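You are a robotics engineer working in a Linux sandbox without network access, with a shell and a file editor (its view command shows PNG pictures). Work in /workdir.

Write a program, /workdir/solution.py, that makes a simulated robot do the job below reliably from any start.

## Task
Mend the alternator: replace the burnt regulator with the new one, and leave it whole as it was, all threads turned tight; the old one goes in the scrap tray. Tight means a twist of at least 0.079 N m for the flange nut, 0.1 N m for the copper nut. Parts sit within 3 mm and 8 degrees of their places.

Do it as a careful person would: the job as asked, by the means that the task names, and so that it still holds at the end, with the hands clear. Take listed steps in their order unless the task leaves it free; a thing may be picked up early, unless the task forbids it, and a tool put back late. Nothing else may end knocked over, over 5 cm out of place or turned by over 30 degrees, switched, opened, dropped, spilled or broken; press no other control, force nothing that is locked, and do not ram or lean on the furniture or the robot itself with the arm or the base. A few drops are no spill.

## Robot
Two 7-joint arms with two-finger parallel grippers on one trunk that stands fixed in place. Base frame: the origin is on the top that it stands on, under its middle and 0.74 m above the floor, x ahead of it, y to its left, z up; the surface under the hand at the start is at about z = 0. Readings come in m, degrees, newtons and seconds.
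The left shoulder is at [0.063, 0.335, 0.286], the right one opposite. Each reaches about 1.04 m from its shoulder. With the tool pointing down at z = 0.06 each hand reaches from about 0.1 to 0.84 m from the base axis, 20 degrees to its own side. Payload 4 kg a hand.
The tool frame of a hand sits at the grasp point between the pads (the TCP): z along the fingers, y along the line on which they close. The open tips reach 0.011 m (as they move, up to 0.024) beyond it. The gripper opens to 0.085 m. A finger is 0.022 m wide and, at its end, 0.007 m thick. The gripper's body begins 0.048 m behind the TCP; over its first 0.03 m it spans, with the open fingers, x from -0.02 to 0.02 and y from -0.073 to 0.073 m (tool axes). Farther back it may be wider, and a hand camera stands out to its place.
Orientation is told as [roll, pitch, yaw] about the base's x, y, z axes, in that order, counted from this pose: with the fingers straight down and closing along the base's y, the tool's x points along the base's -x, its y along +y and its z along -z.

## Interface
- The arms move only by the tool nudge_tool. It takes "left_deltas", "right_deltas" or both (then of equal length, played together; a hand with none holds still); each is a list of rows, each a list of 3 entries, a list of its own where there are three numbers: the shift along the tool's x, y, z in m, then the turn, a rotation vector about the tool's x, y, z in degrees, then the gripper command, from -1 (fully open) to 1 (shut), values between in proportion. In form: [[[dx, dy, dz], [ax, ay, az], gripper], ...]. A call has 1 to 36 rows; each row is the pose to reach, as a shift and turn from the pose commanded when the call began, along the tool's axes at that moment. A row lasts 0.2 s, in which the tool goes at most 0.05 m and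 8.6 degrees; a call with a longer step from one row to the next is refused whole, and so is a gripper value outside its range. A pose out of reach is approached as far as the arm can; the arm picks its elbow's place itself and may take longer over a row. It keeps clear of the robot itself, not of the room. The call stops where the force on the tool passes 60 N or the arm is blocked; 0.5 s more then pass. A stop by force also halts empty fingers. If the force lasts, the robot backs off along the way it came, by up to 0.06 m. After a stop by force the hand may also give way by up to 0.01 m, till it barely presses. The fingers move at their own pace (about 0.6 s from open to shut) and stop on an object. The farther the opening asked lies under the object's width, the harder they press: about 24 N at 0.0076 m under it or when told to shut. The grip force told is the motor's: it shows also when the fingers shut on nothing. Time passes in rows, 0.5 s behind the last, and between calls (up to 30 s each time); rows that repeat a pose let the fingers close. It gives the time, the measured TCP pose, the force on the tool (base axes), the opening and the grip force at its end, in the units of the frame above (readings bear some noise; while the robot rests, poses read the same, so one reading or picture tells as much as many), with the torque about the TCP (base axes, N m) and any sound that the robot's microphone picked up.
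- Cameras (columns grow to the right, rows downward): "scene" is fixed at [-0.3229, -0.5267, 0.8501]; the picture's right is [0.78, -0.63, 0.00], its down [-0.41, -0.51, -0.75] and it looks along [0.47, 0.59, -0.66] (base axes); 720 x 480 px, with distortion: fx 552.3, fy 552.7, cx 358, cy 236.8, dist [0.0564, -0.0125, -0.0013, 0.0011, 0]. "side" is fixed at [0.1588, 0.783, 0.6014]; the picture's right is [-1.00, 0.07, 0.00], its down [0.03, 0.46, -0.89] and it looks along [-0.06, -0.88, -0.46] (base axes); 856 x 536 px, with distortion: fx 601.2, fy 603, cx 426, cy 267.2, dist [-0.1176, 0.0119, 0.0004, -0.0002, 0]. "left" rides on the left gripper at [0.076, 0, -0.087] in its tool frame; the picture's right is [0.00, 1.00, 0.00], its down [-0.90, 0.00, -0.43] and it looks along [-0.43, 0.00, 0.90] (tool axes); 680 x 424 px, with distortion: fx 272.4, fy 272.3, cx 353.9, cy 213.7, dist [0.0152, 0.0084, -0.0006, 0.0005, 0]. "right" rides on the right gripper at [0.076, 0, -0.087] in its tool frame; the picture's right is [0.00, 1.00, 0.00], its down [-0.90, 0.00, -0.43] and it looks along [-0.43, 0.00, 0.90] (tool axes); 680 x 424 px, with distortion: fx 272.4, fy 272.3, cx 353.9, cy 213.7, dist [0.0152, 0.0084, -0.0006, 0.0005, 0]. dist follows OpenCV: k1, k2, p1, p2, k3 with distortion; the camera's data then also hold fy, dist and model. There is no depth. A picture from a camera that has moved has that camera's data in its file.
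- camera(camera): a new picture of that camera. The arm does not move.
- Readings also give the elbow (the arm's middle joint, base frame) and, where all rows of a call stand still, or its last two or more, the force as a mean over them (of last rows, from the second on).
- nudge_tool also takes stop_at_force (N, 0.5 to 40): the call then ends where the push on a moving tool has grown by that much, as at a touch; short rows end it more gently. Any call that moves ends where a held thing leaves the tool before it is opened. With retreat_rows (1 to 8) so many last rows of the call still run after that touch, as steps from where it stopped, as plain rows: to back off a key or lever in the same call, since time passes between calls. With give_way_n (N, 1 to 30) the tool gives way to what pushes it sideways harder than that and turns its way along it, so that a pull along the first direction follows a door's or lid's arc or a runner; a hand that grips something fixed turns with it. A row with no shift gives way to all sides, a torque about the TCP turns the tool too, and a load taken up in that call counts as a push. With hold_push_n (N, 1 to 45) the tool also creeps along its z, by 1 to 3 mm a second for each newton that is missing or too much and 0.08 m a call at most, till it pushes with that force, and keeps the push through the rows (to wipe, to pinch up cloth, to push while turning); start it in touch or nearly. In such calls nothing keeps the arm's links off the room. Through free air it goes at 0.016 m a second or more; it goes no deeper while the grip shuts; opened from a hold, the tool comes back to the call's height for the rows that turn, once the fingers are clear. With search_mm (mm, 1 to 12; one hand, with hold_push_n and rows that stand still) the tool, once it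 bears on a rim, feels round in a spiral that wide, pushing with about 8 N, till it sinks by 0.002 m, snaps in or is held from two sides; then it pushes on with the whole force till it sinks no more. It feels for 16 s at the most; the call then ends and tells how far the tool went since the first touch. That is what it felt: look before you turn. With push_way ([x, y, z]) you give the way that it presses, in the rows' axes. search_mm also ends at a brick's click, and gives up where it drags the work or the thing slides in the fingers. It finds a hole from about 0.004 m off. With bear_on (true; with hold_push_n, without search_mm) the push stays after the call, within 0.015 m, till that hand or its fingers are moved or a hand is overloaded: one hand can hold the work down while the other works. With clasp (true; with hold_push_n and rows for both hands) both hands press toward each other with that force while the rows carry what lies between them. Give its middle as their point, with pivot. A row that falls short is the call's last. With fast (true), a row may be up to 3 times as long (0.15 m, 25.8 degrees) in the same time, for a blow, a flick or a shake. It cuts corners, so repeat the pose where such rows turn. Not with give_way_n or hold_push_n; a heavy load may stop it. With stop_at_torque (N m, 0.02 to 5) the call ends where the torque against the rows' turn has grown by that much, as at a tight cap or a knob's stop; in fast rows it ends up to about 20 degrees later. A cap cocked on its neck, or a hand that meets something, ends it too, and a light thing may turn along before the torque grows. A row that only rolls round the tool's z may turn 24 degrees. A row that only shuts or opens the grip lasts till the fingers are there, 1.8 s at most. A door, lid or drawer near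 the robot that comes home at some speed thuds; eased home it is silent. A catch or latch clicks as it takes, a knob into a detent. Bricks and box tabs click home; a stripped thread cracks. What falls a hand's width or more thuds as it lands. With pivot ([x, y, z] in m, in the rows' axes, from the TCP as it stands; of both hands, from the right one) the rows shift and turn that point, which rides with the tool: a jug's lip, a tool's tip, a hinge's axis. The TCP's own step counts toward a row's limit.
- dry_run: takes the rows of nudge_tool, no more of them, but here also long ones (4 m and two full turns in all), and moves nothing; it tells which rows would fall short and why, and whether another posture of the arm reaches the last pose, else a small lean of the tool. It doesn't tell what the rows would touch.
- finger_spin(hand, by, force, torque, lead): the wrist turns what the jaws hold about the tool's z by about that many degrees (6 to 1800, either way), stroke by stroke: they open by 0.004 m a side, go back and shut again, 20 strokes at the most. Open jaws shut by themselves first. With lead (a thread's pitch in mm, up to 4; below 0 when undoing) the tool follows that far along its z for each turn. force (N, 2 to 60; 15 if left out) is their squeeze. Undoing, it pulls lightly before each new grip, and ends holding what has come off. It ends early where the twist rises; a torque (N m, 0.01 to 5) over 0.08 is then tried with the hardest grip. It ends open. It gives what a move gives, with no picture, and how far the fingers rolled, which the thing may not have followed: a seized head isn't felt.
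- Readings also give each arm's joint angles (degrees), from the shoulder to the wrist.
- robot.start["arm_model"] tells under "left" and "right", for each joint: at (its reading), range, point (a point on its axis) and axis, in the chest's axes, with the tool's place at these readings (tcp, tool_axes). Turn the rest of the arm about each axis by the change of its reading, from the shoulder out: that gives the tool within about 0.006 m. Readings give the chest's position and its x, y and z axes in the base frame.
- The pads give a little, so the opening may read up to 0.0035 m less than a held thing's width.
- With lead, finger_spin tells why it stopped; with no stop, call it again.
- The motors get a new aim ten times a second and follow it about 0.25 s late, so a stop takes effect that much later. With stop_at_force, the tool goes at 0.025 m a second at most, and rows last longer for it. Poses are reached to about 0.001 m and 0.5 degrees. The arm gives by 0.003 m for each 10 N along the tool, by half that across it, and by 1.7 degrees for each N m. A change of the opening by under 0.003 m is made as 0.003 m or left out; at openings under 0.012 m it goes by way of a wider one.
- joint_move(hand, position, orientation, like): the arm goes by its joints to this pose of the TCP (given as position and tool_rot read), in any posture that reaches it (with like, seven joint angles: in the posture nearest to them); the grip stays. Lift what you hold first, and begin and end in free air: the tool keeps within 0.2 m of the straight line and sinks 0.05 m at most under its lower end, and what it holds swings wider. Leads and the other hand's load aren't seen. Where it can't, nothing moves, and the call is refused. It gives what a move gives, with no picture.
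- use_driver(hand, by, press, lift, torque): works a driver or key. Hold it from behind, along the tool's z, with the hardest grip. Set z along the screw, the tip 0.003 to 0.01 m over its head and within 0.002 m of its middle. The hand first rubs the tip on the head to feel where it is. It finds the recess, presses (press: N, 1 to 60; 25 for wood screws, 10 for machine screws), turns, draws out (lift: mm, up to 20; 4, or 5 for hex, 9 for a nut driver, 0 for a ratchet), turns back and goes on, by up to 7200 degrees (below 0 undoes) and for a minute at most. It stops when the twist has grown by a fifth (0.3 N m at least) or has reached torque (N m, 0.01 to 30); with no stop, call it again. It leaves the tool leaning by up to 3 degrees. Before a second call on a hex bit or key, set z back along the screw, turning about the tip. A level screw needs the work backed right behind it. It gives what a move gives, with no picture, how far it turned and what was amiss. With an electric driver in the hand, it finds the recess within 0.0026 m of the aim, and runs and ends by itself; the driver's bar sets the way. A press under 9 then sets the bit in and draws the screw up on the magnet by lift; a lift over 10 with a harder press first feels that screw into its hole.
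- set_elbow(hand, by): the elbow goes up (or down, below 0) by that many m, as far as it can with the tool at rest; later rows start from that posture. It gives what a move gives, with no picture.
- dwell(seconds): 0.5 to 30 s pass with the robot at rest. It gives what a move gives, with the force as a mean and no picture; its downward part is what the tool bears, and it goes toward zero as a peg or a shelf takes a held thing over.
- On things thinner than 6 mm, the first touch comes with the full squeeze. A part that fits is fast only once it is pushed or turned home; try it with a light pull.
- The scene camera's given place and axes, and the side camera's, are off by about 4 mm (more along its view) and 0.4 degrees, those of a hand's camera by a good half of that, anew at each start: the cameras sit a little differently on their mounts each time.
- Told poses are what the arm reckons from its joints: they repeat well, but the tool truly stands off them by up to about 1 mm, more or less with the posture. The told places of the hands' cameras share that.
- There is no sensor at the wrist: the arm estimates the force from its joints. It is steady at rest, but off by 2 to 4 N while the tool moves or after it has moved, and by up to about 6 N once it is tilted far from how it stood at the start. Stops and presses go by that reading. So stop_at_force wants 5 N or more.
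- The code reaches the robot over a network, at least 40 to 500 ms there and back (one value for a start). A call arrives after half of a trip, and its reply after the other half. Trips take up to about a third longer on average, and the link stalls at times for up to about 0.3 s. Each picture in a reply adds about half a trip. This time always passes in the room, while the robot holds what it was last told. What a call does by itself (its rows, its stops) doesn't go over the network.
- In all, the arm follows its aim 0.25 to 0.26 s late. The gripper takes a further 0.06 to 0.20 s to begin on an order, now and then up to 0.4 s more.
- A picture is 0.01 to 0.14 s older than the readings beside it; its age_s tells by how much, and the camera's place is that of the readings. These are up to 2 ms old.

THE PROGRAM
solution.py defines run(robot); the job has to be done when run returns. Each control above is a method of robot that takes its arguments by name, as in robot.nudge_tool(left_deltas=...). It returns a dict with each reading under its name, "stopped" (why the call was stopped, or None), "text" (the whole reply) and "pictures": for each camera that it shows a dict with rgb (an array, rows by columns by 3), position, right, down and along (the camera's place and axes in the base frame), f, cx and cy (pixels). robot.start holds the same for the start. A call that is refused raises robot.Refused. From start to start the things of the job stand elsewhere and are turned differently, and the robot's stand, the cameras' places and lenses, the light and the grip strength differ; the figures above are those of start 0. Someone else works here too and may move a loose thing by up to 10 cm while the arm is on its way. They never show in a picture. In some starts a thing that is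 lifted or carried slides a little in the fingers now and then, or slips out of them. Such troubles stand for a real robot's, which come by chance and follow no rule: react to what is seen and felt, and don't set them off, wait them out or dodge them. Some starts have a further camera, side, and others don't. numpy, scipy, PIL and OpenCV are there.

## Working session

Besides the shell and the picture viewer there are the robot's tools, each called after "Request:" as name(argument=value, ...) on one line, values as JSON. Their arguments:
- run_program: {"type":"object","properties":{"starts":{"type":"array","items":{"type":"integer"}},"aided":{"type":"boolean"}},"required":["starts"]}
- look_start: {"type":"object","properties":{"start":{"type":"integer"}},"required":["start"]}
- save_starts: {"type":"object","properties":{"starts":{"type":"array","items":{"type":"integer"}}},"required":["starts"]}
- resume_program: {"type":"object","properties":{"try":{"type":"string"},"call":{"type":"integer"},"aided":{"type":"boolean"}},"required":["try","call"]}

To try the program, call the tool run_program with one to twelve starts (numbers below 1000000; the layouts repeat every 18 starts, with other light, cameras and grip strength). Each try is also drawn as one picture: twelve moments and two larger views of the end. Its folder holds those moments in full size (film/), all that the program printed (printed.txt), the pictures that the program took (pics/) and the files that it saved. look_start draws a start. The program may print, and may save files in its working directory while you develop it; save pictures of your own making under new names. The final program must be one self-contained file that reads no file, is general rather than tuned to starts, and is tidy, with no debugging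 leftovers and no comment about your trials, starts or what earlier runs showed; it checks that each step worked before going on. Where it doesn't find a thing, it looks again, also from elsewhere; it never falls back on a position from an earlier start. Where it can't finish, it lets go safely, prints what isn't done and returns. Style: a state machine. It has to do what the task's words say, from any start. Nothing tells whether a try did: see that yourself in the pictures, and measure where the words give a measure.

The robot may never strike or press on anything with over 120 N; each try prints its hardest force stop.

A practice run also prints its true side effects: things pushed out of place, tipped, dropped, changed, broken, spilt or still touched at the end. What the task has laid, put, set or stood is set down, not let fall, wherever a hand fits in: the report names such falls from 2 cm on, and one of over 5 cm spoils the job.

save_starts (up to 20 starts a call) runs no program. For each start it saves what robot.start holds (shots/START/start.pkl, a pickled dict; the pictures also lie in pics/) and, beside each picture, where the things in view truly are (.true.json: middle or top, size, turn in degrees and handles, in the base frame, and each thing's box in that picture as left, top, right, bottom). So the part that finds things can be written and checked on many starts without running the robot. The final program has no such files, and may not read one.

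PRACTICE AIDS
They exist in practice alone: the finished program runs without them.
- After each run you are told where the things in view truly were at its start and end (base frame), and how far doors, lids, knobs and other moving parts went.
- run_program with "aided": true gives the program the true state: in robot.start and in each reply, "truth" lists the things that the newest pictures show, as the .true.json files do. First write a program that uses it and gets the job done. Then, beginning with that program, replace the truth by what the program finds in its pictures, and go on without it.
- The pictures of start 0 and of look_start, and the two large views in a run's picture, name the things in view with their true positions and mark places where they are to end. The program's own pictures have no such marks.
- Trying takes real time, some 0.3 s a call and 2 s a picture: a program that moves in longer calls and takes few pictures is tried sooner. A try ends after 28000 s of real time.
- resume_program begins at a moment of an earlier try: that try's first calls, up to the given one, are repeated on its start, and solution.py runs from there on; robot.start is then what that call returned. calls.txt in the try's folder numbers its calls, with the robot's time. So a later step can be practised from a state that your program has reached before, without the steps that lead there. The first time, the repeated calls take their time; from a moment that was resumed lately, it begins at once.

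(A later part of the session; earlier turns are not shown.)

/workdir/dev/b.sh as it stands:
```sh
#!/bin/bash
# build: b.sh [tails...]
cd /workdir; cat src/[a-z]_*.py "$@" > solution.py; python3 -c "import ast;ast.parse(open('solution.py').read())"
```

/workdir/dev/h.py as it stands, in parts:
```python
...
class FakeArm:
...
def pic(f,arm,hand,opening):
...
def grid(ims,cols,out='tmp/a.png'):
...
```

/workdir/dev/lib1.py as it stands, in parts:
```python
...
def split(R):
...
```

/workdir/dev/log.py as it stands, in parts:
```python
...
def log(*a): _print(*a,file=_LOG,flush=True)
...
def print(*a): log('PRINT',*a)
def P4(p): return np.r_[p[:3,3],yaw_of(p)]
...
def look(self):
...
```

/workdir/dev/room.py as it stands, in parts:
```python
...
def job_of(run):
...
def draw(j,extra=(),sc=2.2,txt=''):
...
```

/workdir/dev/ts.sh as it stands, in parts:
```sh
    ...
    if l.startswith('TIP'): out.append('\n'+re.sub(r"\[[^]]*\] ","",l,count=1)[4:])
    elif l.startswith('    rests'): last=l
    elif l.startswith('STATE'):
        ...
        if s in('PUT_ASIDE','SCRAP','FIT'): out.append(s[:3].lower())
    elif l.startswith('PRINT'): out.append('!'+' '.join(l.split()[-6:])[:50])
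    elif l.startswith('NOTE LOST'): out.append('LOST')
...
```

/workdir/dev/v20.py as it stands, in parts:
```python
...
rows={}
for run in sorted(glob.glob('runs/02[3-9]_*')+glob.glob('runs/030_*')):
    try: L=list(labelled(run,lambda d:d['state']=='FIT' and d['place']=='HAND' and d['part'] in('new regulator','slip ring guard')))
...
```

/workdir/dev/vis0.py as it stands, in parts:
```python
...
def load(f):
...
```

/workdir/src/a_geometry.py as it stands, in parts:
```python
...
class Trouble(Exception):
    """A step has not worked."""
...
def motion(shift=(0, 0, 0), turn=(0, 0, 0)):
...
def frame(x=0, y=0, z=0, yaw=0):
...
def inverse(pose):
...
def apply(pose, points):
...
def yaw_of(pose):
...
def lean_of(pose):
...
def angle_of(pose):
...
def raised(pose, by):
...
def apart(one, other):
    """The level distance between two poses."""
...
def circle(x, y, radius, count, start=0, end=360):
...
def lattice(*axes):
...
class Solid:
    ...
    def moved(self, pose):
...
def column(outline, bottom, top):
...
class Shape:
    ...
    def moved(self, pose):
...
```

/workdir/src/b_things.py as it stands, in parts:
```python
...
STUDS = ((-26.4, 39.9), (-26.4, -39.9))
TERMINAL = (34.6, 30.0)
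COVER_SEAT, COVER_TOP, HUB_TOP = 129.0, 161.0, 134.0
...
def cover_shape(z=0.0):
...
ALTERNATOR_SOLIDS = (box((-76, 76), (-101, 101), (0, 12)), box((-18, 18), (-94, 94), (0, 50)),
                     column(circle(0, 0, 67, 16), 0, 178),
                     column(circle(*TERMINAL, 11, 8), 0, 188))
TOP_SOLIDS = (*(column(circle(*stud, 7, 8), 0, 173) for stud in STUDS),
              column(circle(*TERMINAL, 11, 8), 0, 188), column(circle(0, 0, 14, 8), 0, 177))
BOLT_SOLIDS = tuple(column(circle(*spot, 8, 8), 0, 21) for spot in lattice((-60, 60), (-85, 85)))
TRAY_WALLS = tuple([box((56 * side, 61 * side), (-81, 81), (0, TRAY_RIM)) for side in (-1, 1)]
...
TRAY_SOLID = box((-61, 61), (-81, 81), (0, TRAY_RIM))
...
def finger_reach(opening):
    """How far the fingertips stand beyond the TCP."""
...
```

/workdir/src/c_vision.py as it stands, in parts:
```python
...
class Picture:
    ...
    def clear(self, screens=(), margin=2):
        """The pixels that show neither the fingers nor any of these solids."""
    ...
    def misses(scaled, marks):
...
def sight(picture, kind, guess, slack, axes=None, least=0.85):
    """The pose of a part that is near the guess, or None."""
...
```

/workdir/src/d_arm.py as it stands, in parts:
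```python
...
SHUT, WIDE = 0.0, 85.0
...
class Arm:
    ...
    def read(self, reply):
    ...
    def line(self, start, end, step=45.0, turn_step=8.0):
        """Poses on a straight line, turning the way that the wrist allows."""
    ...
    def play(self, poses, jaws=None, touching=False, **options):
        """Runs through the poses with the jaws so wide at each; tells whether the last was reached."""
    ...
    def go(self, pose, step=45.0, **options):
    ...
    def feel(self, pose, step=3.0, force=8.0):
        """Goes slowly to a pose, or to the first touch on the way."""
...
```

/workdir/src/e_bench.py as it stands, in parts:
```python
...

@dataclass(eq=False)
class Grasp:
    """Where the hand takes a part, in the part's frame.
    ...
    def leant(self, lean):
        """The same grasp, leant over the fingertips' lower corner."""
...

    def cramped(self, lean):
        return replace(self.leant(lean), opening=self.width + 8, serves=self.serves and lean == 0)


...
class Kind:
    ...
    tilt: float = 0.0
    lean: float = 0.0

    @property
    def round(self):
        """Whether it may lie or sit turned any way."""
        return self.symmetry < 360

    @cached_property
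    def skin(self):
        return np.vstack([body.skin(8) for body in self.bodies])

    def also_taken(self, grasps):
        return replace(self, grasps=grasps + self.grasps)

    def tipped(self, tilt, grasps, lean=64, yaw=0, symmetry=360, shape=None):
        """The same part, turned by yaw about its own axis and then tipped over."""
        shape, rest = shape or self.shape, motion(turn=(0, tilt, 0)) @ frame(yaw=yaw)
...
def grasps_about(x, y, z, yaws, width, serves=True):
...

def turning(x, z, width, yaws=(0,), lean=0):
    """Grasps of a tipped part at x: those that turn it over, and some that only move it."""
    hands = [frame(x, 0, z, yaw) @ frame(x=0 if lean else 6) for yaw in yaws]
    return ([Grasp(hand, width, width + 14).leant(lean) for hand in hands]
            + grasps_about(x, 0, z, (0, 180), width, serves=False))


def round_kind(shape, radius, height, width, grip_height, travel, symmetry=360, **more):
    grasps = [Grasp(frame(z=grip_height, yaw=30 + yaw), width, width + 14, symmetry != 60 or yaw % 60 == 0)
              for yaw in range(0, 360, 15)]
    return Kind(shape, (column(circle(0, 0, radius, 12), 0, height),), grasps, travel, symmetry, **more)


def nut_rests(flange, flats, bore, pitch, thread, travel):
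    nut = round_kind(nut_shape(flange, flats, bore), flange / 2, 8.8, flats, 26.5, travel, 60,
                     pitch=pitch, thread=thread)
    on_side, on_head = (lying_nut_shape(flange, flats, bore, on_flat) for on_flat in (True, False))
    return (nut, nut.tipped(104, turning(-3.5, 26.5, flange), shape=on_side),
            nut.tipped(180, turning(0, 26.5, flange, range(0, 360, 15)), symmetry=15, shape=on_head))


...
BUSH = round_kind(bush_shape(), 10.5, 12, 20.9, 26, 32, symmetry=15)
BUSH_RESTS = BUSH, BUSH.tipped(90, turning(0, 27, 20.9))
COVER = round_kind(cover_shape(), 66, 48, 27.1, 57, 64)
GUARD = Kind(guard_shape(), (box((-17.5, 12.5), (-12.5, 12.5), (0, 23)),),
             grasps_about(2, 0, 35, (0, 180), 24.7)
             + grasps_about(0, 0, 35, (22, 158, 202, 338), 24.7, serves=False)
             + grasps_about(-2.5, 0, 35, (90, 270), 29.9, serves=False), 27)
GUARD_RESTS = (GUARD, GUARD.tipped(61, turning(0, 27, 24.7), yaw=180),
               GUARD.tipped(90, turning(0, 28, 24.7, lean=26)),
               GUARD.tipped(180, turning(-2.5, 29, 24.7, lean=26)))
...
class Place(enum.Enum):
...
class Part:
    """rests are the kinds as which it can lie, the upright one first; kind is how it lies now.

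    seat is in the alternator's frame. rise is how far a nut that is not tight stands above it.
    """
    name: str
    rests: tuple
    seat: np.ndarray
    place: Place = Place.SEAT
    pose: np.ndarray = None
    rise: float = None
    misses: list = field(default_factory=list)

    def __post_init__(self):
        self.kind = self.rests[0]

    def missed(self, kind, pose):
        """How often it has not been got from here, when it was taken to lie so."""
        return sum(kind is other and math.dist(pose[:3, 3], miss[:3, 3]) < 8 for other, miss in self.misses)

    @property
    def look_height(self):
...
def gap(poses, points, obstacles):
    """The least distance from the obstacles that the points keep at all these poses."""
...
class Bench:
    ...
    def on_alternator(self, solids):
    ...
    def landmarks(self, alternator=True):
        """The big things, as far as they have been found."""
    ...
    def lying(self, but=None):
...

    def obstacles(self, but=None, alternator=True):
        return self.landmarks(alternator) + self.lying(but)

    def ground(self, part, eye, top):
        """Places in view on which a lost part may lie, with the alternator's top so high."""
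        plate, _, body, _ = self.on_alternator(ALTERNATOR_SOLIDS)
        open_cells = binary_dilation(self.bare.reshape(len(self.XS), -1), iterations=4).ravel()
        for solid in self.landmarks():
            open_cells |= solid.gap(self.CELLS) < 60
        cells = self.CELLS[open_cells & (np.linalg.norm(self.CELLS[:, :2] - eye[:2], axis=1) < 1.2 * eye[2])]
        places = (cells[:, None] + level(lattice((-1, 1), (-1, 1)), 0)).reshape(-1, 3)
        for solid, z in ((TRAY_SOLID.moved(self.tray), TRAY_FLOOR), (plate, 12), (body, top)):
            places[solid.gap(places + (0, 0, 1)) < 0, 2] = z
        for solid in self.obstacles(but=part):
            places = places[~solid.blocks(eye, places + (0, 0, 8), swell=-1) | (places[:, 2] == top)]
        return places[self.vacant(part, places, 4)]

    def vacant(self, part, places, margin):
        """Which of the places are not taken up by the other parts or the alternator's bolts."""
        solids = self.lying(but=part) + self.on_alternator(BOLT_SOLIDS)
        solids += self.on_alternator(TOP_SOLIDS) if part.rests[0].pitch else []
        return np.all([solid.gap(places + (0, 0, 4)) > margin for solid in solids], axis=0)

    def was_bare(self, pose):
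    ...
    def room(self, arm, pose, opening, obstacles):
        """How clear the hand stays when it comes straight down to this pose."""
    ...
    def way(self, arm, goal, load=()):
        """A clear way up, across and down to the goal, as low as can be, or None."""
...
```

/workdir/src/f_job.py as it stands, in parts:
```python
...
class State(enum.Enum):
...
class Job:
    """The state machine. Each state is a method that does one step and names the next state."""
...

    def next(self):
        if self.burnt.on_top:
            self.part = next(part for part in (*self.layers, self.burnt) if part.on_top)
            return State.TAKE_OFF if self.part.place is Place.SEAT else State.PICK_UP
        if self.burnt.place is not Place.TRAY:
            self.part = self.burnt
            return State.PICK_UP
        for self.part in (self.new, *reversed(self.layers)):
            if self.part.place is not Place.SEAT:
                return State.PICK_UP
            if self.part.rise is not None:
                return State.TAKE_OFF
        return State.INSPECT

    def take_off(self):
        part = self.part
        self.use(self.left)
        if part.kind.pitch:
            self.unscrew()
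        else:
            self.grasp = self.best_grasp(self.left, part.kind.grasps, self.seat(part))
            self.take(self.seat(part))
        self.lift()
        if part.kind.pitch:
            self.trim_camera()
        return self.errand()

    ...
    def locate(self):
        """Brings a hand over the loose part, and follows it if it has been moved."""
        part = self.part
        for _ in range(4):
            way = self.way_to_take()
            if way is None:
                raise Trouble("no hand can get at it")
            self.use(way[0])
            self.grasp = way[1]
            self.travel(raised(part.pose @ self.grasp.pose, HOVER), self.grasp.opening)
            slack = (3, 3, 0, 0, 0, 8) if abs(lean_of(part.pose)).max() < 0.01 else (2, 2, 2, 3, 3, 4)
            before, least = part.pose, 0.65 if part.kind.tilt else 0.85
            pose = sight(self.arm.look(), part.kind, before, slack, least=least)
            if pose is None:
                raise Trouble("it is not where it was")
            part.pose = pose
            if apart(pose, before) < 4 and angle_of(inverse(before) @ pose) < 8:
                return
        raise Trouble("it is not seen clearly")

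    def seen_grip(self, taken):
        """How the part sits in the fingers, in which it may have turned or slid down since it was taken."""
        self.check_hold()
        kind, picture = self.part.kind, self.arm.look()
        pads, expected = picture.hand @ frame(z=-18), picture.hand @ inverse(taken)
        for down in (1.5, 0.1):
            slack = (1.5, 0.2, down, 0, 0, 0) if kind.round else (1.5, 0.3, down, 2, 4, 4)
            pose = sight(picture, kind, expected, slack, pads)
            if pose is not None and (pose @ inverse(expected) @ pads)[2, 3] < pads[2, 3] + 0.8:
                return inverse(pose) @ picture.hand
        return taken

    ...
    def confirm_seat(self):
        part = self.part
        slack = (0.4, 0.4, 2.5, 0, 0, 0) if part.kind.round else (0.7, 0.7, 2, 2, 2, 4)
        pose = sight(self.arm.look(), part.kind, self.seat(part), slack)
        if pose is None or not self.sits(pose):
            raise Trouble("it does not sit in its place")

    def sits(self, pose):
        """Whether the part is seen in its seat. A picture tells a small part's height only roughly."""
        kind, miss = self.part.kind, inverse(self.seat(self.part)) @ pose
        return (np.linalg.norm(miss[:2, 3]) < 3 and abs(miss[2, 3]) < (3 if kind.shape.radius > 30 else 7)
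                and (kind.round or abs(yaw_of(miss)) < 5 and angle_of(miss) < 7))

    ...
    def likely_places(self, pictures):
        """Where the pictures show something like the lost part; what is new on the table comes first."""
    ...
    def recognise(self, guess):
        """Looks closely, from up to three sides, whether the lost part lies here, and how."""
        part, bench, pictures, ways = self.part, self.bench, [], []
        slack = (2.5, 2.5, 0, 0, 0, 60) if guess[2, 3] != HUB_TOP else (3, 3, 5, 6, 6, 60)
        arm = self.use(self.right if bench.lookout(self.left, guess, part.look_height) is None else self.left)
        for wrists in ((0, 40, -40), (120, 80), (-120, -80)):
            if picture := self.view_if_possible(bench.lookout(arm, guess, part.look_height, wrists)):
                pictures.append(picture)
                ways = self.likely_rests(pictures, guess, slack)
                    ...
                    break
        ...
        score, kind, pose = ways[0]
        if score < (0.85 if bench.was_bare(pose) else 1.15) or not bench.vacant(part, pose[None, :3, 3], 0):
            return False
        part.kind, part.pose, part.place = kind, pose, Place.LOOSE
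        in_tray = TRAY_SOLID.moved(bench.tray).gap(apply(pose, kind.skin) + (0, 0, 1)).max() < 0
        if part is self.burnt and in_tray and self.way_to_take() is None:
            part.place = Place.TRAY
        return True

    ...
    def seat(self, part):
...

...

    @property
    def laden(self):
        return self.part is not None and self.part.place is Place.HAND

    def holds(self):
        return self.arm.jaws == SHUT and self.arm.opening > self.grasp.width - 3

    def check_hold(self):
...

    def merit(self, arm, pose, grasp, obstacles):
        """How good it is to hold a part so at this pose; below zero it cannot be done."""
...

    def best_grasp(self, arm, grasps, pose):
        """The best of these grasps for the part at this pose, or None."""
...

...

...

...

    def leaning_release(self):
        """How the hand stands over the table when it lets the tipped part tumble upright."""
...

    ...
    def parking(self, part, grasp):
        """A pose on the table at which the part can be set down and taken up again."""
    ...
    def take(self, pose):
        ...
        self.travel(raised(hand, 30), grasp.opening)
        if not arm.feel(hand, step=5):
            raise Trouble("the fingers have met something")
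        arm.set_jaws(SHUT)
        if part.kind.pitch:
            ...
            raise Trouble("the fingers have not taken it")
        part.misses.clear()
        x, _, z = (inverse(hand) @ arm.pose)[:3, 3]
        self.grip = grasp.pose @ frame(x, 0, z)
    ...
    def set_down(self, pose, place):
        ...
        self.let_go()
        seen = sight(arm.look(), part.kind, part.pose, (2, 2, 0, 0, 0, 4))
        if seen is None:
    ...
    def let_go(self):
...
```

```bash
cd /workdir && python3 - <<'P'
import sys; sys.path.insert(0,'dev'); from ed import sub
sub('src/b_things.py',
("""TOP_SOLIDS = (*(column(circle(*stud, 7, 8), 0, 173) for stud in STUDS),
              column(circle(*TERMINAL, 11, 8), 0, 188), column(circle(0, 0, 14, 8), 0, 177))
""","""STUD_SOLIDS = (*(column(circle(*stud, 4, 8), 0, 173) for stud in STUDS),
               column(circle(*TERMINAL, 5, 8), 0, 188), column(circle(*TERMINAL, 9, 8), 0, COVER_TOP),
               column(circle(0, 0, 8, 8), 0, 156))
"""))
sub('src/e_bench.py',
(("    def cramped(self, lean):","@dataclass(eq=False)\nclass Kind"),
'''    def cramped(self, lean, aside):
        """The same grasp with the jaws less open, leant forward and over one fingertip's outer edge."""
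        opening = self.width + 8
        edge = frame(0, -np.sign(aside) * (opening / 2 + 7.5), -finger_reach(self.width))
        pose = self.leant(lean).pose @ edge @ motion(turn=(aside, 0, 0)) @ inverse(edge)
        return Grasp(pose, self.width, opening, self.serves and lean == aside == 0)

    def resembles(self, other):
        step = inverse(self.pose) @ other.pose
        return np.linalg.norm(step[:3, 3]) < 10 and angle_of(step) < 20


'''),
('''    @cached_property
    def skin(self):''','''    @property
    def least_score(self):
        """How well it has to show where it is expected. Small and tipped parts show faintly."""
        return 0.65 if self.tilt or self.shape.radius < 30 else 0.85

    @cached_property
    def skin(self):'''),
(("def turning(x, z, width","def round_kind"),
'''def turning(x, z, width, yaws=(0,), lean=0, length=None):
    """Grasps of a tipped part at x: those that turn it over, and some that only move it."""
    hands = [frame(x, 0, z, yaw) @ frame(x=0 if lean else 6) for yaw in yaws]
    return ([Grasp(hand, width, width + 14).leant(lean) for hand in hands]
            + grasps_about(x, 0, z, {180, *yaws}, width, serves=False)
            + grasps_about(0, 0, z, (90, 270) if length else (), length, serves=False))


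'''),
("turning(-3.5, 26.5, flange), shape=on_side","turning(-3.5, 26.5, flange, length=9.5), shape=on_side"),
("BUSH.tipped(90, turning(0, 27, 20.9))","BUSH.tipped(90, turning(0, 27, 20.9, length=11.9))"),
("GUARD.tipped(90, turning(0, 28, 24.7, lean=26))","GUARD.tipped(90, turning(0, 28, 24.7, lean=26, length=23))"),
("COVER = round_kind(cover_shape(), 66, 48, 27.1, 57, 64)\n","""COVER = replace(round_kind(cover_shape(), 66, 48, 27.1, 57, 64),
                bodies=(column(circle(0, 0, 66, 12), 0, 32), column(circle(0, 0, 14, 8), 32, 48)))
"""),
("""    seat is in the alternator's frame. rise is how far a nut that is not tight stands above it.
""","""    seat is in the alternator's frame. rise is how far a nut that is not tight stands above it.
    misses and tried tell where and with which grasps it has not been got since it was last held.
"""),
("""    misses: list = field(default_factory=list)
""","""    misses: list = field(default_factory=list)
    tried: list = field(default_factory=list)
"""),
("""    def obstacles(self, but=None, alternator=True):
        return self.landmarks(alternator) + self.lying(but)
""","""    def obstacles(self, but=None, alternator=True):
        return self.landmarks(alternator) + self.lying(but)

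    def superstructure(self):
        \"\"\"What stands on the alternator: its studs and the parts that are seated.\"\"\"
        seated = [body.moved(part.seat) for part in self.parts for body in part.kind.bodies
                  if part.place is Place.SEAT]
        return self.on_alternator([*STUD_SOLIDS, *seated])

    def in_tray(self, part):
        return TRAY_SOLID.moved(self.tray).gap(apply(part.pose, part.kind.skin) + (0, 0, 1)).max() < 0
"""),
("self.on_alternator(TOP_SOLIDS) if part.rests[0].pitch else []","self.superstructure() if part.rests[0].pitch else []"),
)
sub('src/f_job.py',
("""    def next(self):
""","""    def next(self):
        for self.part in self.layers:
            if self.part.place is Place.LOOSE and self.bench.in_tray(self.part):
                return State.PICK_UP
"""),
("self.grasp = self.best_grasp(self.left, part.kind.grasps, self.seat(part))","self.grasp = next(iter(self.good_grasps(self.left, part.kind.grasps, self.seat(part))), None)"),
("""            before, least = part.pose, 0.65 if part.kind.tilt else 0.85
            pose = sight(self.arm.look(), part.kind, before, slack, least=least)
""","""            before = part.pose
            pose = sight(self.arm.look(), part.kind, before, slack, least=part.kind.least_score)
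"""),
("seen = sight(arm.look(), part.kind, part.pose, (2, 2, 0, 0, 0, 4))","seen = sight(arm.look(), part.kind, part.pose, (2, 2, 0, 0, 0, 4), least=part.kind.least_score)"),
("else (1.5, 0.3, down, 2, 4, 4)","else (1.5, 0.3, down, 0, 4, 4 * (kind is GUARD))"),
("else (0.7, 0.7, 2, 2, 2, 4)","else (0.7, 0.7, 2, 2, 2, 8)"),
("abs(yaw_of(miss)) < 5","abs(yaw_of(miss)) < 4.5"),
("(0.85 if bench.was_bare(pose) else 1.15)","(0.75 if bench.was_bare(pose) else 1.15)"),
("""        in_tray = TRAY_SOLID.moved(bench.tray).gap(apply(pose, kind.skin) + (0, 0, 1)).max() < 0
        if part is self.burnt and in_tray and self.way_to_take() is None:
""","""        if part is self.burnt and bench.in_tray(part) and self.way_to_take() is None:
"""),
(("    def best_grasp(self","    def leaning_release"),
'''    def good_grasps(self, arm, grasps, pose):
        """Those of the grasps with which the part can be taken at this pose, the best first."""
        part, bench = self.part, self.bench
        obstacles = bench.obstacles(but=part, alternator=not part.on_top)
        astray = inverse(self.seat(part)) @ pose
        if part.on_top and (apart(astray, frame()) > 5 or not part.kind.round and angle_of(astray) > 10):
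            obstacles += bench.superstructure()
        round_seat = bench.landmarks(alternator=False)

        def worth(grasp):
            here = self.merit(arm, pose, grasp, obstacles)
            if here < 0 or not grasp.serves or arm is self.right:
                return here
            if part.kind.round or part.kind.tilt:
                return 20 + here
            there = self.merit(arm, self.seat(part), grasp, round_seat)
            return 20 + here + 2 * there if there >= 0 else -1

        worths = {grasp: worth(grasp) for grasp in grasps}
        return sorted((grasp for grasp in grasps if worths[grasp] >= 0), key=worths.get, reverse=True)

    def way_to_take(self):
        """With which arm and grasp the loose part can be taken up, or None. Untried grasps come first."""
        part, again = self.part, None
        cramped = [[grasp.cramped(lean, aside) for grasp in part.kind.grasps
                    for lean, aside in itertools.product({-ahead, ahead}, {-across, across})]
                   for across in (0, 10) for ahead in (0, 15, 30, 45)]
        for grasps, arm in itertools.product((part.kind.grasps, *cramped), (self.left, self.right)):
            for grasp in self.good_grasps(arm, grasps, part.pose):
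                if not any(kind is part.kind and grasp.resembles(other) for kind, other in part.tried):
                    return arm, grasp
                again = again or (arm, grasp)
        return again

'''),
("""        if not arm.feel(hand, step=5):
            raise Trouble("the fingers have met something")
""","""        part.tried.append((part.kind, grasp))
        if not arm.feel(hand, step=5):
            if arm.pose[2, 3] > hand[2, 3] + 4:
                raise Trouble("the fingers have met something")
            arm.go(raised(arm.pose, 1.5), touching=True)
"""),
("        part.misses.clear()\n","        part.misses, part.tried = [], []\n"),
)
P
grep -n 'TOP_SOLIDS\|best_grasp\|cramped(' src/*.py dev/*.py | cut -c1-140; sed -n 1,200p dev/room3.py | head -30
```

```text
src/e_bench.py:26:    def cramped(self, lean, aside):
src/f_job.py:502:        cramped = [[grasp.cramped(lean, aside) for grasp in part.kind.grasps
dev/t3.py:29:        j.part=part; g=j.best_grasp(arm,part.kind.grasps,j.seat(part)); part.pose=j.parking(part,g); 
__name__='x'; exec(open('/workdir/dev/room.py').read())
for run in sorted(glob.glob('runs/024_*')):
    j=job_of(run); b=j.bench; out=[]
    for part,k in((j.new,1),(j.layers[-1],2),(j.layers[0],1)):
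        if part is j.layers[0]:
            for q in (j.new,j.cover,j.layers[-1]): q.place=Place.SEAT
        j.part=part; part.kind=kind=part.rests[k]; g=kind.grasps[0]; lean=lean_of(frame(yaw=-yaw_of(g.pose))@g.pose)[1]
        hand=motion(turn=(0,max(lean-kind.tilt,-kind.lean),0)); hand=raised(hand,-min(apply(hand@inverse(g.pose),kind.shape.outline)[:,2].min(),apply(hand,hand_skin(round(g.width)))[:,2].min()-2)); t0=time.time()
        try: q=j.turning_spot(Grasp(hand,g.width,g.width+24,False)); out.append((q[:2,3].tolist(),round(j.left.wrist_at(q@hand)),round(time.time()-t0,1)))
        except Trouble as e: out.append(str(e))
        part.kind=part.rests[0]
    print(run[9:],out)
```

```bash
cd /workdir && python3 - <<'P'
import sys; sys.path.insert(0,'dev'); from ed import sub
sub('src/e_bench.py',
("self.vacant(part, places, 4)]","self.vacant(part, places)]"),
("def vacant(self, part, places, margin):","def vacant(self, part, places):"),
("solid.gap(places + (0, 0, 4)) > margin","solid.gap(places + (0, 0, 5)) > 3.5"))
sub('src/f_job.py',("bench.vacant(part, pose[None, :3, 3], 0)","bench.vacant(part, pose[None, :3, 3])"))
P
cat > dev/dead.py <<'P'
__name__='x'; exec(open('/workdir/dev/room.py').read())
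run=sys.argv[1]; j=job_of(run); b=j.bench; ims=[]; rng=np.random.default_rng(0)
cases=[(j.layers[2],0),(j.layers[2],1),(j.layers[-1],2),(j.burnt,0)]
for part,k in cases:
    j.part=part; old=part.place,part.pose; part.kind=part.rests[k]; part.place=Place.LOOSE; M=draw(j,sc=1.1); n=[0,0,0,0]; t0=time.time()
    for x,y in lattice(range(-144,145,16),range(-160,161,16)):
        if not 70<math.hypot(x,y)<165: continue
        p=b.alternator@frame(x,y,0,rng.uniform(0,360)); P=apply(p,part.kind.skin)
        plate=b.on_alternator(ALTERNATOR_SOLIDS)
        if plate[0].gap(p[None,:3,3]+(0,0,1))<0: p=raised(p,12)
        elif TRAY_SOLID.moved(b.tray).gap(p[None,:3,3]+(0,0,1))<0: p=raised(p,4)
        part.pose=p
        if gap([raised(p,0.5)],part.kind.skin,b.obstacles(but=part)+b.on_alternator(BOLT_SOLIDS))<0: continue
        w=j.way_to_take(); lean=None if w is None else lean_of(frame(yaw=-yaw_of(w[1].pose))@w[1].pose)
        c=3 if w is None else 2 if abs(lean[0])>1 else 0 if w[1] in part.kind.grasps else 1; n[c]+=1
        cv2.circle(M,(int((520-p[1,3])/1.1),int((660-p[0,3])/1.1)),4,[(0,255,0),(0,255,255),(255,128,0),(0,0,255)][c],-1)
    print(run[9:],part.name,k,n,round(time.time()-t0),flush=True); part.place,part.pose=old; part.kind=part.rests[0]
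    cx,cy=int((520-b.alternator[1,3])/1.1),int((660-b.alternator[0,3])/1.1); ims.append(M[cy-170:cy+170,cx-180:cx+180])
grid(ims,4,'tmp/dead_%s.png'%run.split('start')[1])
P
(timeout 560 python3 dev/dead.py runs/029_start102 & timeout 560 python3 dev/dead.py runs/029_start99; wait)
```

```text
start99 flange nut 0 [63, 48, 15, 34] 155
start99 flange nut 1 [46, 28, 12, 52] 41
start99 slip ring guard 2 [44, 24, 10, 23] 20
start99 burnt regulator 0 [24, 8, 1, 1] 4Traceback (most recent call last):
  File "/workdir/dev/dead.py", line 5, in <module>
    j.part=part; old=part.place,part.pose; part.kind=part.rests[k]; part.place=Place.LOOSE; M=draw(j,sc=1.1); n=[0,0,0,0]; t0=time.time()
                                                                                              ~~~~^^^^^^^^^^
  File "<string>", line 24, in draw
  File "/workdir/src/e_bench.py", line 220, in obstacles
    return self.landmarks(alternator) + self.lying(but)
                                        ~~~~~~~~~~^^^^^
  File "/workdir/src/e_bench.py", line 216, in lying
    return [body.moved(part.pose) for part in self.parts for body in part.kind.bodies
            ~~~~~~~~~~^^^^^^^^^^^
  File "/workdir/src/a_geometry.py", line 117, in moved
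    return Solid(apply(pose, self.corners))
                 ~~~~~^^^^^^^^^^^^^^^^^^^^
  File "/workdir/src/a_geometry.py", line 53, in apply
    return np.asarray(points) @ pose[:3, :3].T + pose[:3, 3]
                                ~~~~^^^^^^^^
TypeError: 'NoneType' object is not subscriptable
```

```bash
cd /workdir && (timeout 560 python3 dev/dead.py runs/029_start91 & timeout 560 python3 dev/dead.py runs/029_start93; wait); python3 -c "
import cv2,numpy as np,glob
cv2.imwrite('tmp/a.png',np.vstack([cv2.imread(f) for f in sorted(glob.glob('tmp/dead_*.png'))]))"
```

```text
start93 flange nut 0 [82, 82, 10, 21] 132
start91 flange nut 0 [76, 75, 12, 28] 139
start93 flange nut 1 [54, 56, 34, 29] 41
start91 flange nut 1 [51, 44, 25, 48] 45
start93 slip ring guard 2 [49, 43, 21, 28] 33
start93 burnt regulator 0 [31, 14, 8, 1] 9
start91 slip ring guard 2 [39, 38, 23, 32] 34
start91 burnt regulator 0 [30, 14, 6, 1] 8
```

View /workdir/tmp/a.png

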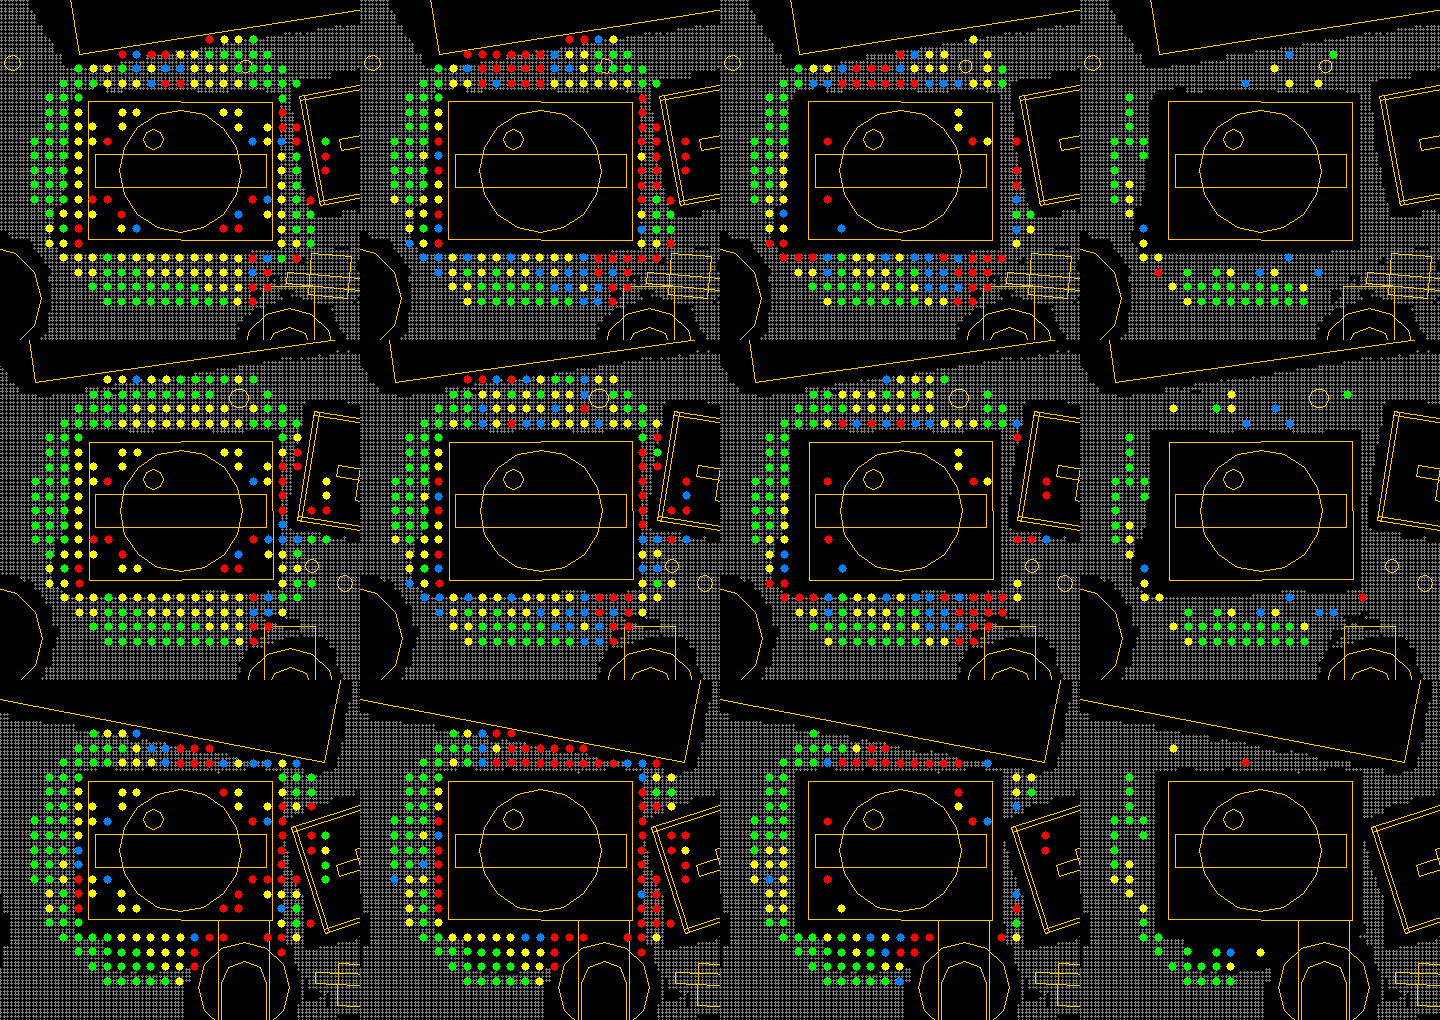

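```bash
cd /workdir && cat > dev/park.py <<'P'
__name__='x'; exec(open('/workdir/dev/room.py').read())
ims=[]
for run in sorted(glob.glob('runs/029_*')+glob.glob('runs/030_*')):
    try:
        j=job_of(run); b=j.bench
        new=j.new.pose.copy(); j.burnt.place=Place.SEAT; j.burnt.pose=None
        for p in j.layers: p.place=Place.SEAT
        b.kept_free=[COVER.bodies[0].moved(j.parking(j.cover,COVER.grasps[0]))]
        for p in j.layers:
            j.part=p
            if p is j.cover: b.kept_free=[]
            g=j.good_grasps(j.left,p.kind.grasps,j.seat(p))[0]; p.pose=j.parking(p,g); p.place=Place.LOOSE
        M=draw(j,sc=2.9,txt=run[14:]); uv=lambda p:(int((520-p[1,3])/2.9),int((660-p[0,3])/2.9))
        for p in j.layers: cv2.line(M,uv(b.alternator),uv(p.pose),(0,255,0))
        ims.append(M[30:,20:325])
    except Exception as e: print(run,repr(e))
grid(ims[:20],5)
P
timeout 560 python3 dev/park.py
```

```text
(no output)
```

View /workdir/tmp/a.png

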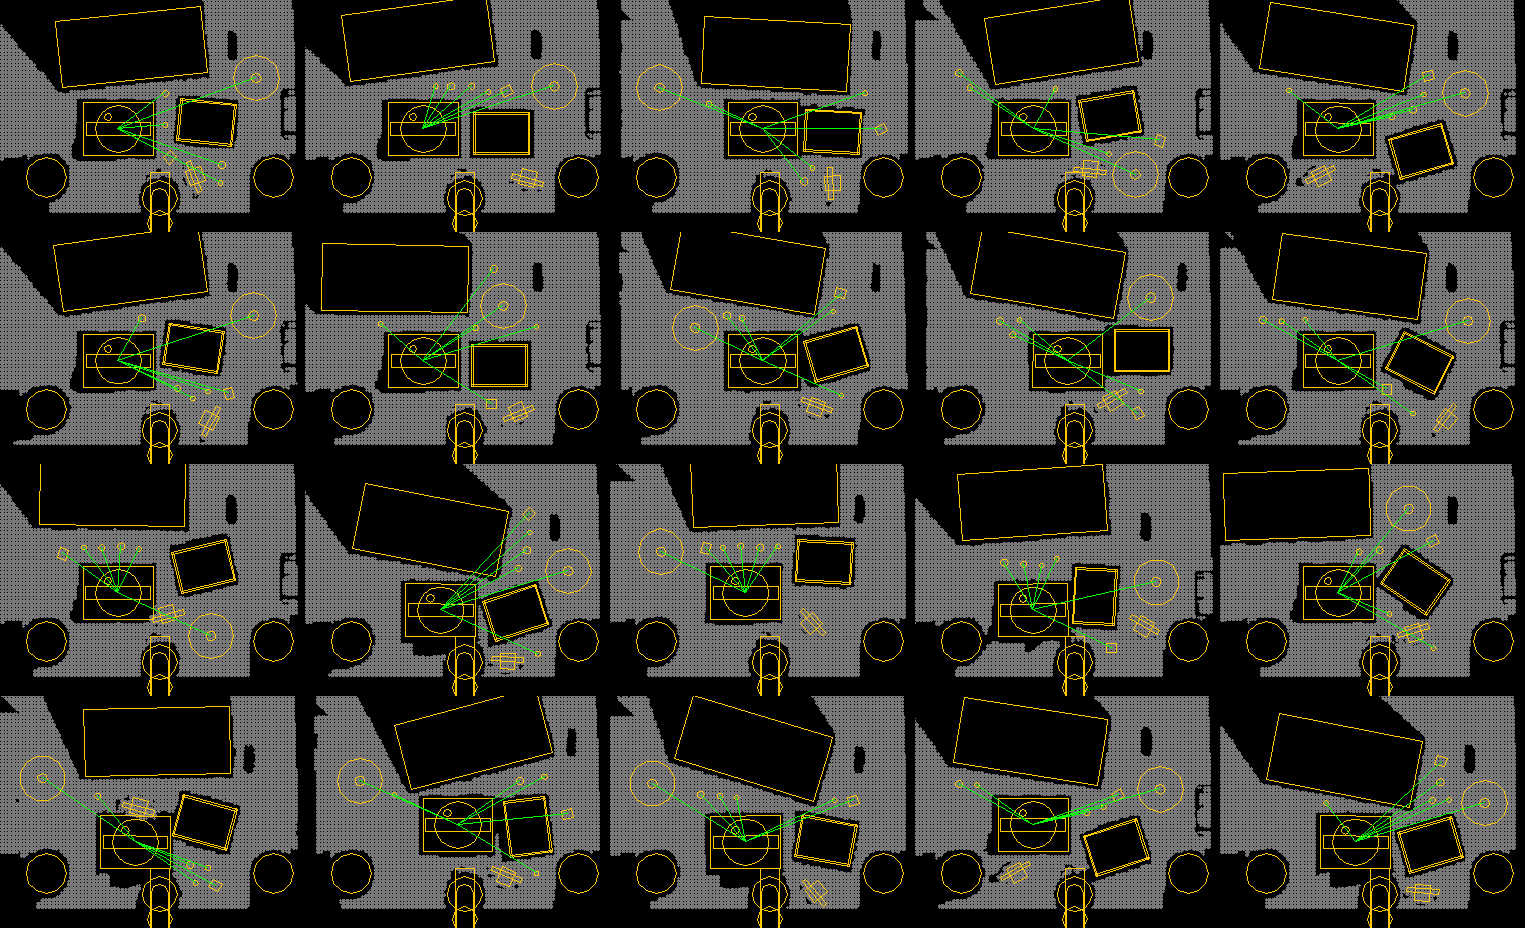

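```bash
cd /workdir && cat dev/tip.py; grep -h -B3 -A1 'left the tool' runs/029_start102/log.txt runs/030_start104/log.txt runs/030_start103/log.txt | grep -v '^PRINT' | sed 's/ q=\[[^]]*\]//' | cut -c1-200
```

```text
# dev: let each part fall with a lean, then have the program recover it at once
_rng=np.random.default_rng()
class TipJob(Job):
    tips=collections.Counter(); fails=0; lost=set(); N=2
    def tip(self):
        part,arm=self.part,self.arm; self.tips[part]+=1; self.fails=0
        big=part.rests[0] is REGULATOR
        hand=motion((0,0,_rng.uniform(130,170) if big else _rng.uniform(50,70)),(0,-(_rng.uniform(35,50) if big else _rng.uniform(70,85)),0))
        self.bench.kept_free=[]
        pose=self.turning_spot(Grasp(hand,self.grasp.width,self.grasp.width+24,False))
        *way,up=arm.righting(pose@hand); self.travel(up); arm.lean(way[::-1]); arm.go(pose@hand)
        arm.set_jaws(self.grasp.width+24); arm.robot.dwell(seconds=1.5)
        part.pose,part.place=pose,Place.UNKNOWN; arm.play(arm.righting(arm.aim))
        t=truth_of(arm.robot.last,part.name,pose); log('TIP',part.name,P4(pose),t and (t['centre'],t['tilt']))
        return State.SEARCH
    def wants(self): return self.tips[self.part]<self.N and self.part is not self.cover and self.arm is self.left and self.grasp.serves and not self.part.kind.tilt
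    def put_aside(self): return self.tip() if self.wants() else Job.put_aside(self)
    def scrap(self): return self.tip() if self.wants() else Job.scrap(self)
    def fit(self):
        if self.wants(): return self.tip()
        return State.DONE
    def next(self):
        p=self.part
        if p is not None and p not in self.lost and p is not self.cover and p.place is Place.LOOSE and self.tips[p] and (p.kind.tilt or self.tips[p]<self.N or self.state0=='SEARCH'): return State.PICK_UP
        if self.burnt in self.lost: self.burnt.place=Place.TRAY
        if self.new in self.lost: return State.DONE
        return Job.next(self)
    def run(self):
        state=State.SURVEY; self.state0=None
        while state is not State.DONE:
            try:
                new=self.step(state)
            except (Trouble,self.arm.robot.Refused) as e:
                print(self.part and self.part.name,e); new=State.BACK_OFF
            if state is not State.NEXT: self.state0=state.name
            if new is State.SEARCH:
                self.fails+=1+2*(state is State.BACK_OFF and self.state1=='SEARCH')
                if self.fails>7:
                    log('NOTE LOST',self.part.name); self.lost.add(self.part); self.part.place=Place.LOOSE; self.part.pose=frame(900,0,0); self.fails=0; new=State.NEXT
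            self.state1=state.name; state=new
DevJob=TipJob
  57 pic
    sight copper nut 0.0 1.42 vs guess [ 0.  -0.4  0.   0.  -0.   0. ] vs true [-1.  -1.  -0.8  0. ] tilt 0
STATE PUT_ASIDE copper nut 0.0 call 57 t 148 cpu 13
  59 [151] l 22 [257.4 126.6 233.6  16.9] w=0.0 gf=33.0 F=[2.1, 0.8, -0.7] Tz=0.05 T abs [321. 115.   0. 163.] tilt 123 stopped in row 11 (left hand): the held thing left the tool; the commanded pose 
NOTE HAND [([0.321, 0.115, 0.013], 73.0, 123)]
--
  57 pic
    sight copper nut 0.0 1.49 vs guess [ 0.5  0.7 -0.   0.  -0.  -0. ] vs true [-1.3  0.4  0.6  0. ] tilt 0
STATE PUT_ASIDE copper nut 0.0 call 57 t 169 cpu 13
  59 [174] l 23 [252.1 149.1 234.4   8.7] w=0.0 gf=16.7 F=[-2.0, 0.4, 1.0] Tz=0.11 T [  -6.6    1.  -231.4 -108.7] tilt 165 stopped in row 13 (left hand): the held thing left the tool; the commanded p
NOTE HAND [([0.245, 0.149, 0.01], 170.0, 165)]
--
  96 [284] l 14 [174.  110.1 192.5 150.1] w=10.1 gf=20.7 F=[1.9, 0.9, -0.6] Tz=0.18 T [ -0.1   0.  -26.5 -30.1] tilt 0  
  97 [289] l 11 [174.  110.1 193.1  29.8] w=10.1 gf=21.4 F=[1.4, -1.5, -2.7] Tz=0.14 T [ -0.   -0.  -26.1 -29.8] tilt 0  
  98 [290] l 2 [173.7 110.1 195.3  29.8] w=10.1 gf=20.5 F=[1.3, -1.5, -10.8] Tz=0.06 T [  0.3  -0.2 -28.3 -29.8] tilt 0  
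  99 [291] l 3 [174.2 109.3 207.6  29.8] w=0.0 gf=15.3 F=[1.3, -0.7, -1.8] Tz=-0.09 T [  0.2   0.8 -40.6 -28.8] tilt 0 stopped in row 3 (left hand): the held thing left the tool; the commanded pose is
--
  251 [627] l 1 [322.6 319.7  56.6  -0.2] w=28.0 gf=20.9 F=[1.1, 0.4, -0.1] Tz=0.22 T [ -2.5   0.4 -56.6  60.2] tilt 0  
  252 [629] l 5 [323.  319.4  76.9  -0.2] w=28.0 gf=20.9 F=[0.6, 0.1, -2.9] Tz=0.0 T [ -2.   -0.3 -56.9  60.2] tilt 0  
STATE FIT alternator cover 0.0 call 252 t 629 cpu 16
  254 [631] l 15 [322.8 319.6 254.3  -0.2] w=0.0 gf=16.4 F=[-0.1, -2.0, -1.9] Tz=-0.09 T [   7.3    2.9 -254.3   66.2] tilt 0 stopped in row 5 (left hand): the held thing left the tool; the commanded 
NOTE HAND [([0.331, 0.322, 0.024], -24.0, 0)]
```

```bash
cd /workdir && cat > dev/prof.py <<'P'
__name__='x'; exec(open('/workdir/dev/room.py').read())
import cProfile,pstats
run='runs/030_start108'; j=job_of('runs/029_start93'); 
D=pickle.load(open(run+'/pics.pkl','rb')); fs=sorted(f for f in glob.glob(run+'/pics/*.png') if not os.path.basename(f).startswith('000'))
b=j.bench; b.alternator=D[9]['alt']; b.tray=D[9]['tray']; b.leaflet=D[9]['leaflet']
for p in b.parts: p.place=Place.SEAT
P=[]
for d,f in zip(D,fs):
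    if d['n'] in (192,):
        a=FakeArm(); a.mount=d['mount']; a.mount_error=d['error']; P.append(pic(f,a,d['hand'],d['opening']))
for part in (j.burnt,j.layers[2],j.layers[-1]):
    j.part=part; part.pose=j.seat(part); part.place=Place.UNKNOWN; j.cover.place=Place.HAND
    pr=cProfile.Profile(); t=time.time(); pr.enable(); L=j.likely_places(P); pr.disable(); print(part.name,round(time.time()-t,1),[l[:3,3].round().tolist() for l in L[:3]])
    if part is j.burnt: pstats.Stats(pr).sort_stats('cumtime').print_stats(9)
P
python3 dev/prof.py | grep -v '^$' | cut -c1-150
```

```text
burnt regulator 40.6 [[113.0, 61.0, 134.0], [125.0, 45.0, 134.0], [95.0, 61.0, 134.0]]
         9279002 function calls (9278990 primitive calls) in 40.595 seconds
   Ordered by: cumulative time
   List reduced from 237 to 9 due to restriction <9>
   ncalls  tottime  percall  cumtime  percall filename:lineno(function)
        1    0.000    0.000   40.595   40.595 /workdir/src/f_job.py:354(likely_places)
        2    0.009    0.005   40.312   20.156 /workdir/src/c_vision.py:238(scan)
      124    2.712    0.022   40.113    0.323 /workdir/src/c_vision.py:140(match_edges)
    12624    0.621    0.000   23.286    0.002 /workdir/src/c_vision.py:130(shown_edges)
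    12624    1.283    0.000   19.598    0.002 /workdir/src/a_geometry.py:195(edges)
    75760    4.641    0.000   12.450    0.000 /workdir/src/a_geometry.py:123(blocks)
    38756    5.631    0.000    9.548    0.000 /workdir/src/c_vision.py:34(project)
   244773    8.010    0.000    8.010    0.000 {method 'reduce' of 'numpy.ufunc' objects}
    37874    2.524    0.000    6.301    0.000 /workdir/src/c_vision.py:66(at)
flange nut 3.0 [[337.0, 201.0, 0.0], [11.0, 155.0, 0.0], [-41.0, 177.0, 0.0]]
slip ring guard 25.0 [[65.0, -9.0, 0.0], [55.0, 49.0, 0.0], [15.0, 157.0, 0.0]]
```

```bash
cd /workdir && cat > dev/drop.py <<'P'


# dev: open the fingers at a random moment of each carry, and see whether the program recovers
_rng=np.random.default_rng()
class DropJob(Job):
    drops=collections.Counter(); fails=0; P=1.0; ONLY=None
    def move(self,goal,load):
        part,arm=self.part,self.arm; key=(part,self.burnt.on_top)
        if self.laden and self.state in('PUT_ASIDE','FIT','SCRAP') and not self.drops[key] and not part.kind.tilt and apart(arm.aim,goal)>60:
            self.drops[key]+=1
            poses=self.bench.way(arm,goal,load) if _rng.random()<self.P and (not self.ONLY or any(w in part.name for w in self.ONLY)) else None
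            ks=[k for k,p in enumerate(poses or []) if k<33 and apart(p,self.seat(part))>30 and apart(p,poses[-1])>10 and apart(p,arm.aim)>10]
            if ks:
                w=np.array([apart(poses[k],poses[k-1]) if k else 1 for k in ks])+1; k=int(_rng.choice(ks,p=w/w.sum())); k=max(0,k-1)
                some=poses[:k+3]; arm.play(some,[SHUT]*k+[self.grasp.width+10]*(len(some)-k)); arm.robot.dwell(seconds=1.0); self.fails=0
                log('DROP',part.name,P4(poses[k])); raise Trouble('dropped')
        return Job.move(self,goal,load)
    def search_rounds(self): return itertools.islice(Job.search_rounds(self),3)
    def run(self):
        state=State.SURVEY
        while state is not State.DONE:
            try: new=self.step(state)
            except Exception as e:
                print(self.part and self.part.name,e); new=State.BACK_OFF; self.fails+=1
            if new is State.GIVE_UP or self.fails>5:
                part=self.part; log('NOTE LOST',part.name); self.fails=0; new=State.NEXT; self.let_go()
                if part is self.burnt: part.place=Place.TRAY; part.pose=frame(900,0,0)
                elif part is self.new or part is self.cover: return
                else:
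                    gone=[part]+[p for p in self.layers if 'copper' in p.name and 'bush' in part.name and not p.on_top]
                    self.layers=[p for p in self.layers if p not in gone]; part.place=Place.UNKNOWN
            state=State.DONE if new is State.INSPECT else new
DevJob=DropJob
P
sed -i "s/elif l.startswith('    rests')/elif l.startswith('DROP'): out.append('\\\\n'+' '.join(l.split()[1:3])); dr=1\n    elif l.startswith('NOTE HAND') and 0: pass\n    elif l.startswith('    rests')/" dev/ts.sh; sed -i "s/    elif l.startswith('PRINT'): out/    elif 'dropped' in l: pass\n    elif l.startswith('PRINT'): out/" dev/ts.sh; cat dev/ts.sh | sed -n 5,14p; cp -r src bak/src_031; dev/b.sh dev/log.py
```

```text
out=[];last=None
for l in open(sys.argv[1]):
    l=l.rstrip()
    if l.startswith('TIP'): out.append('\n'+re.sub(r"\[[^]]*\] ","",l,count=1)[4:])
    elif l.startswith('DROP'): out.append('\n'+' '.join(l.split()[1:3])); dr=1
    elif l.startswith('NOTE HAND') and 0: pass
    elif l.startswith('    rests'): last=l
    elif l.startswith('STATE'):
        w=l.split(); s=w[1]
        if last and s=='PICK_UP':
```

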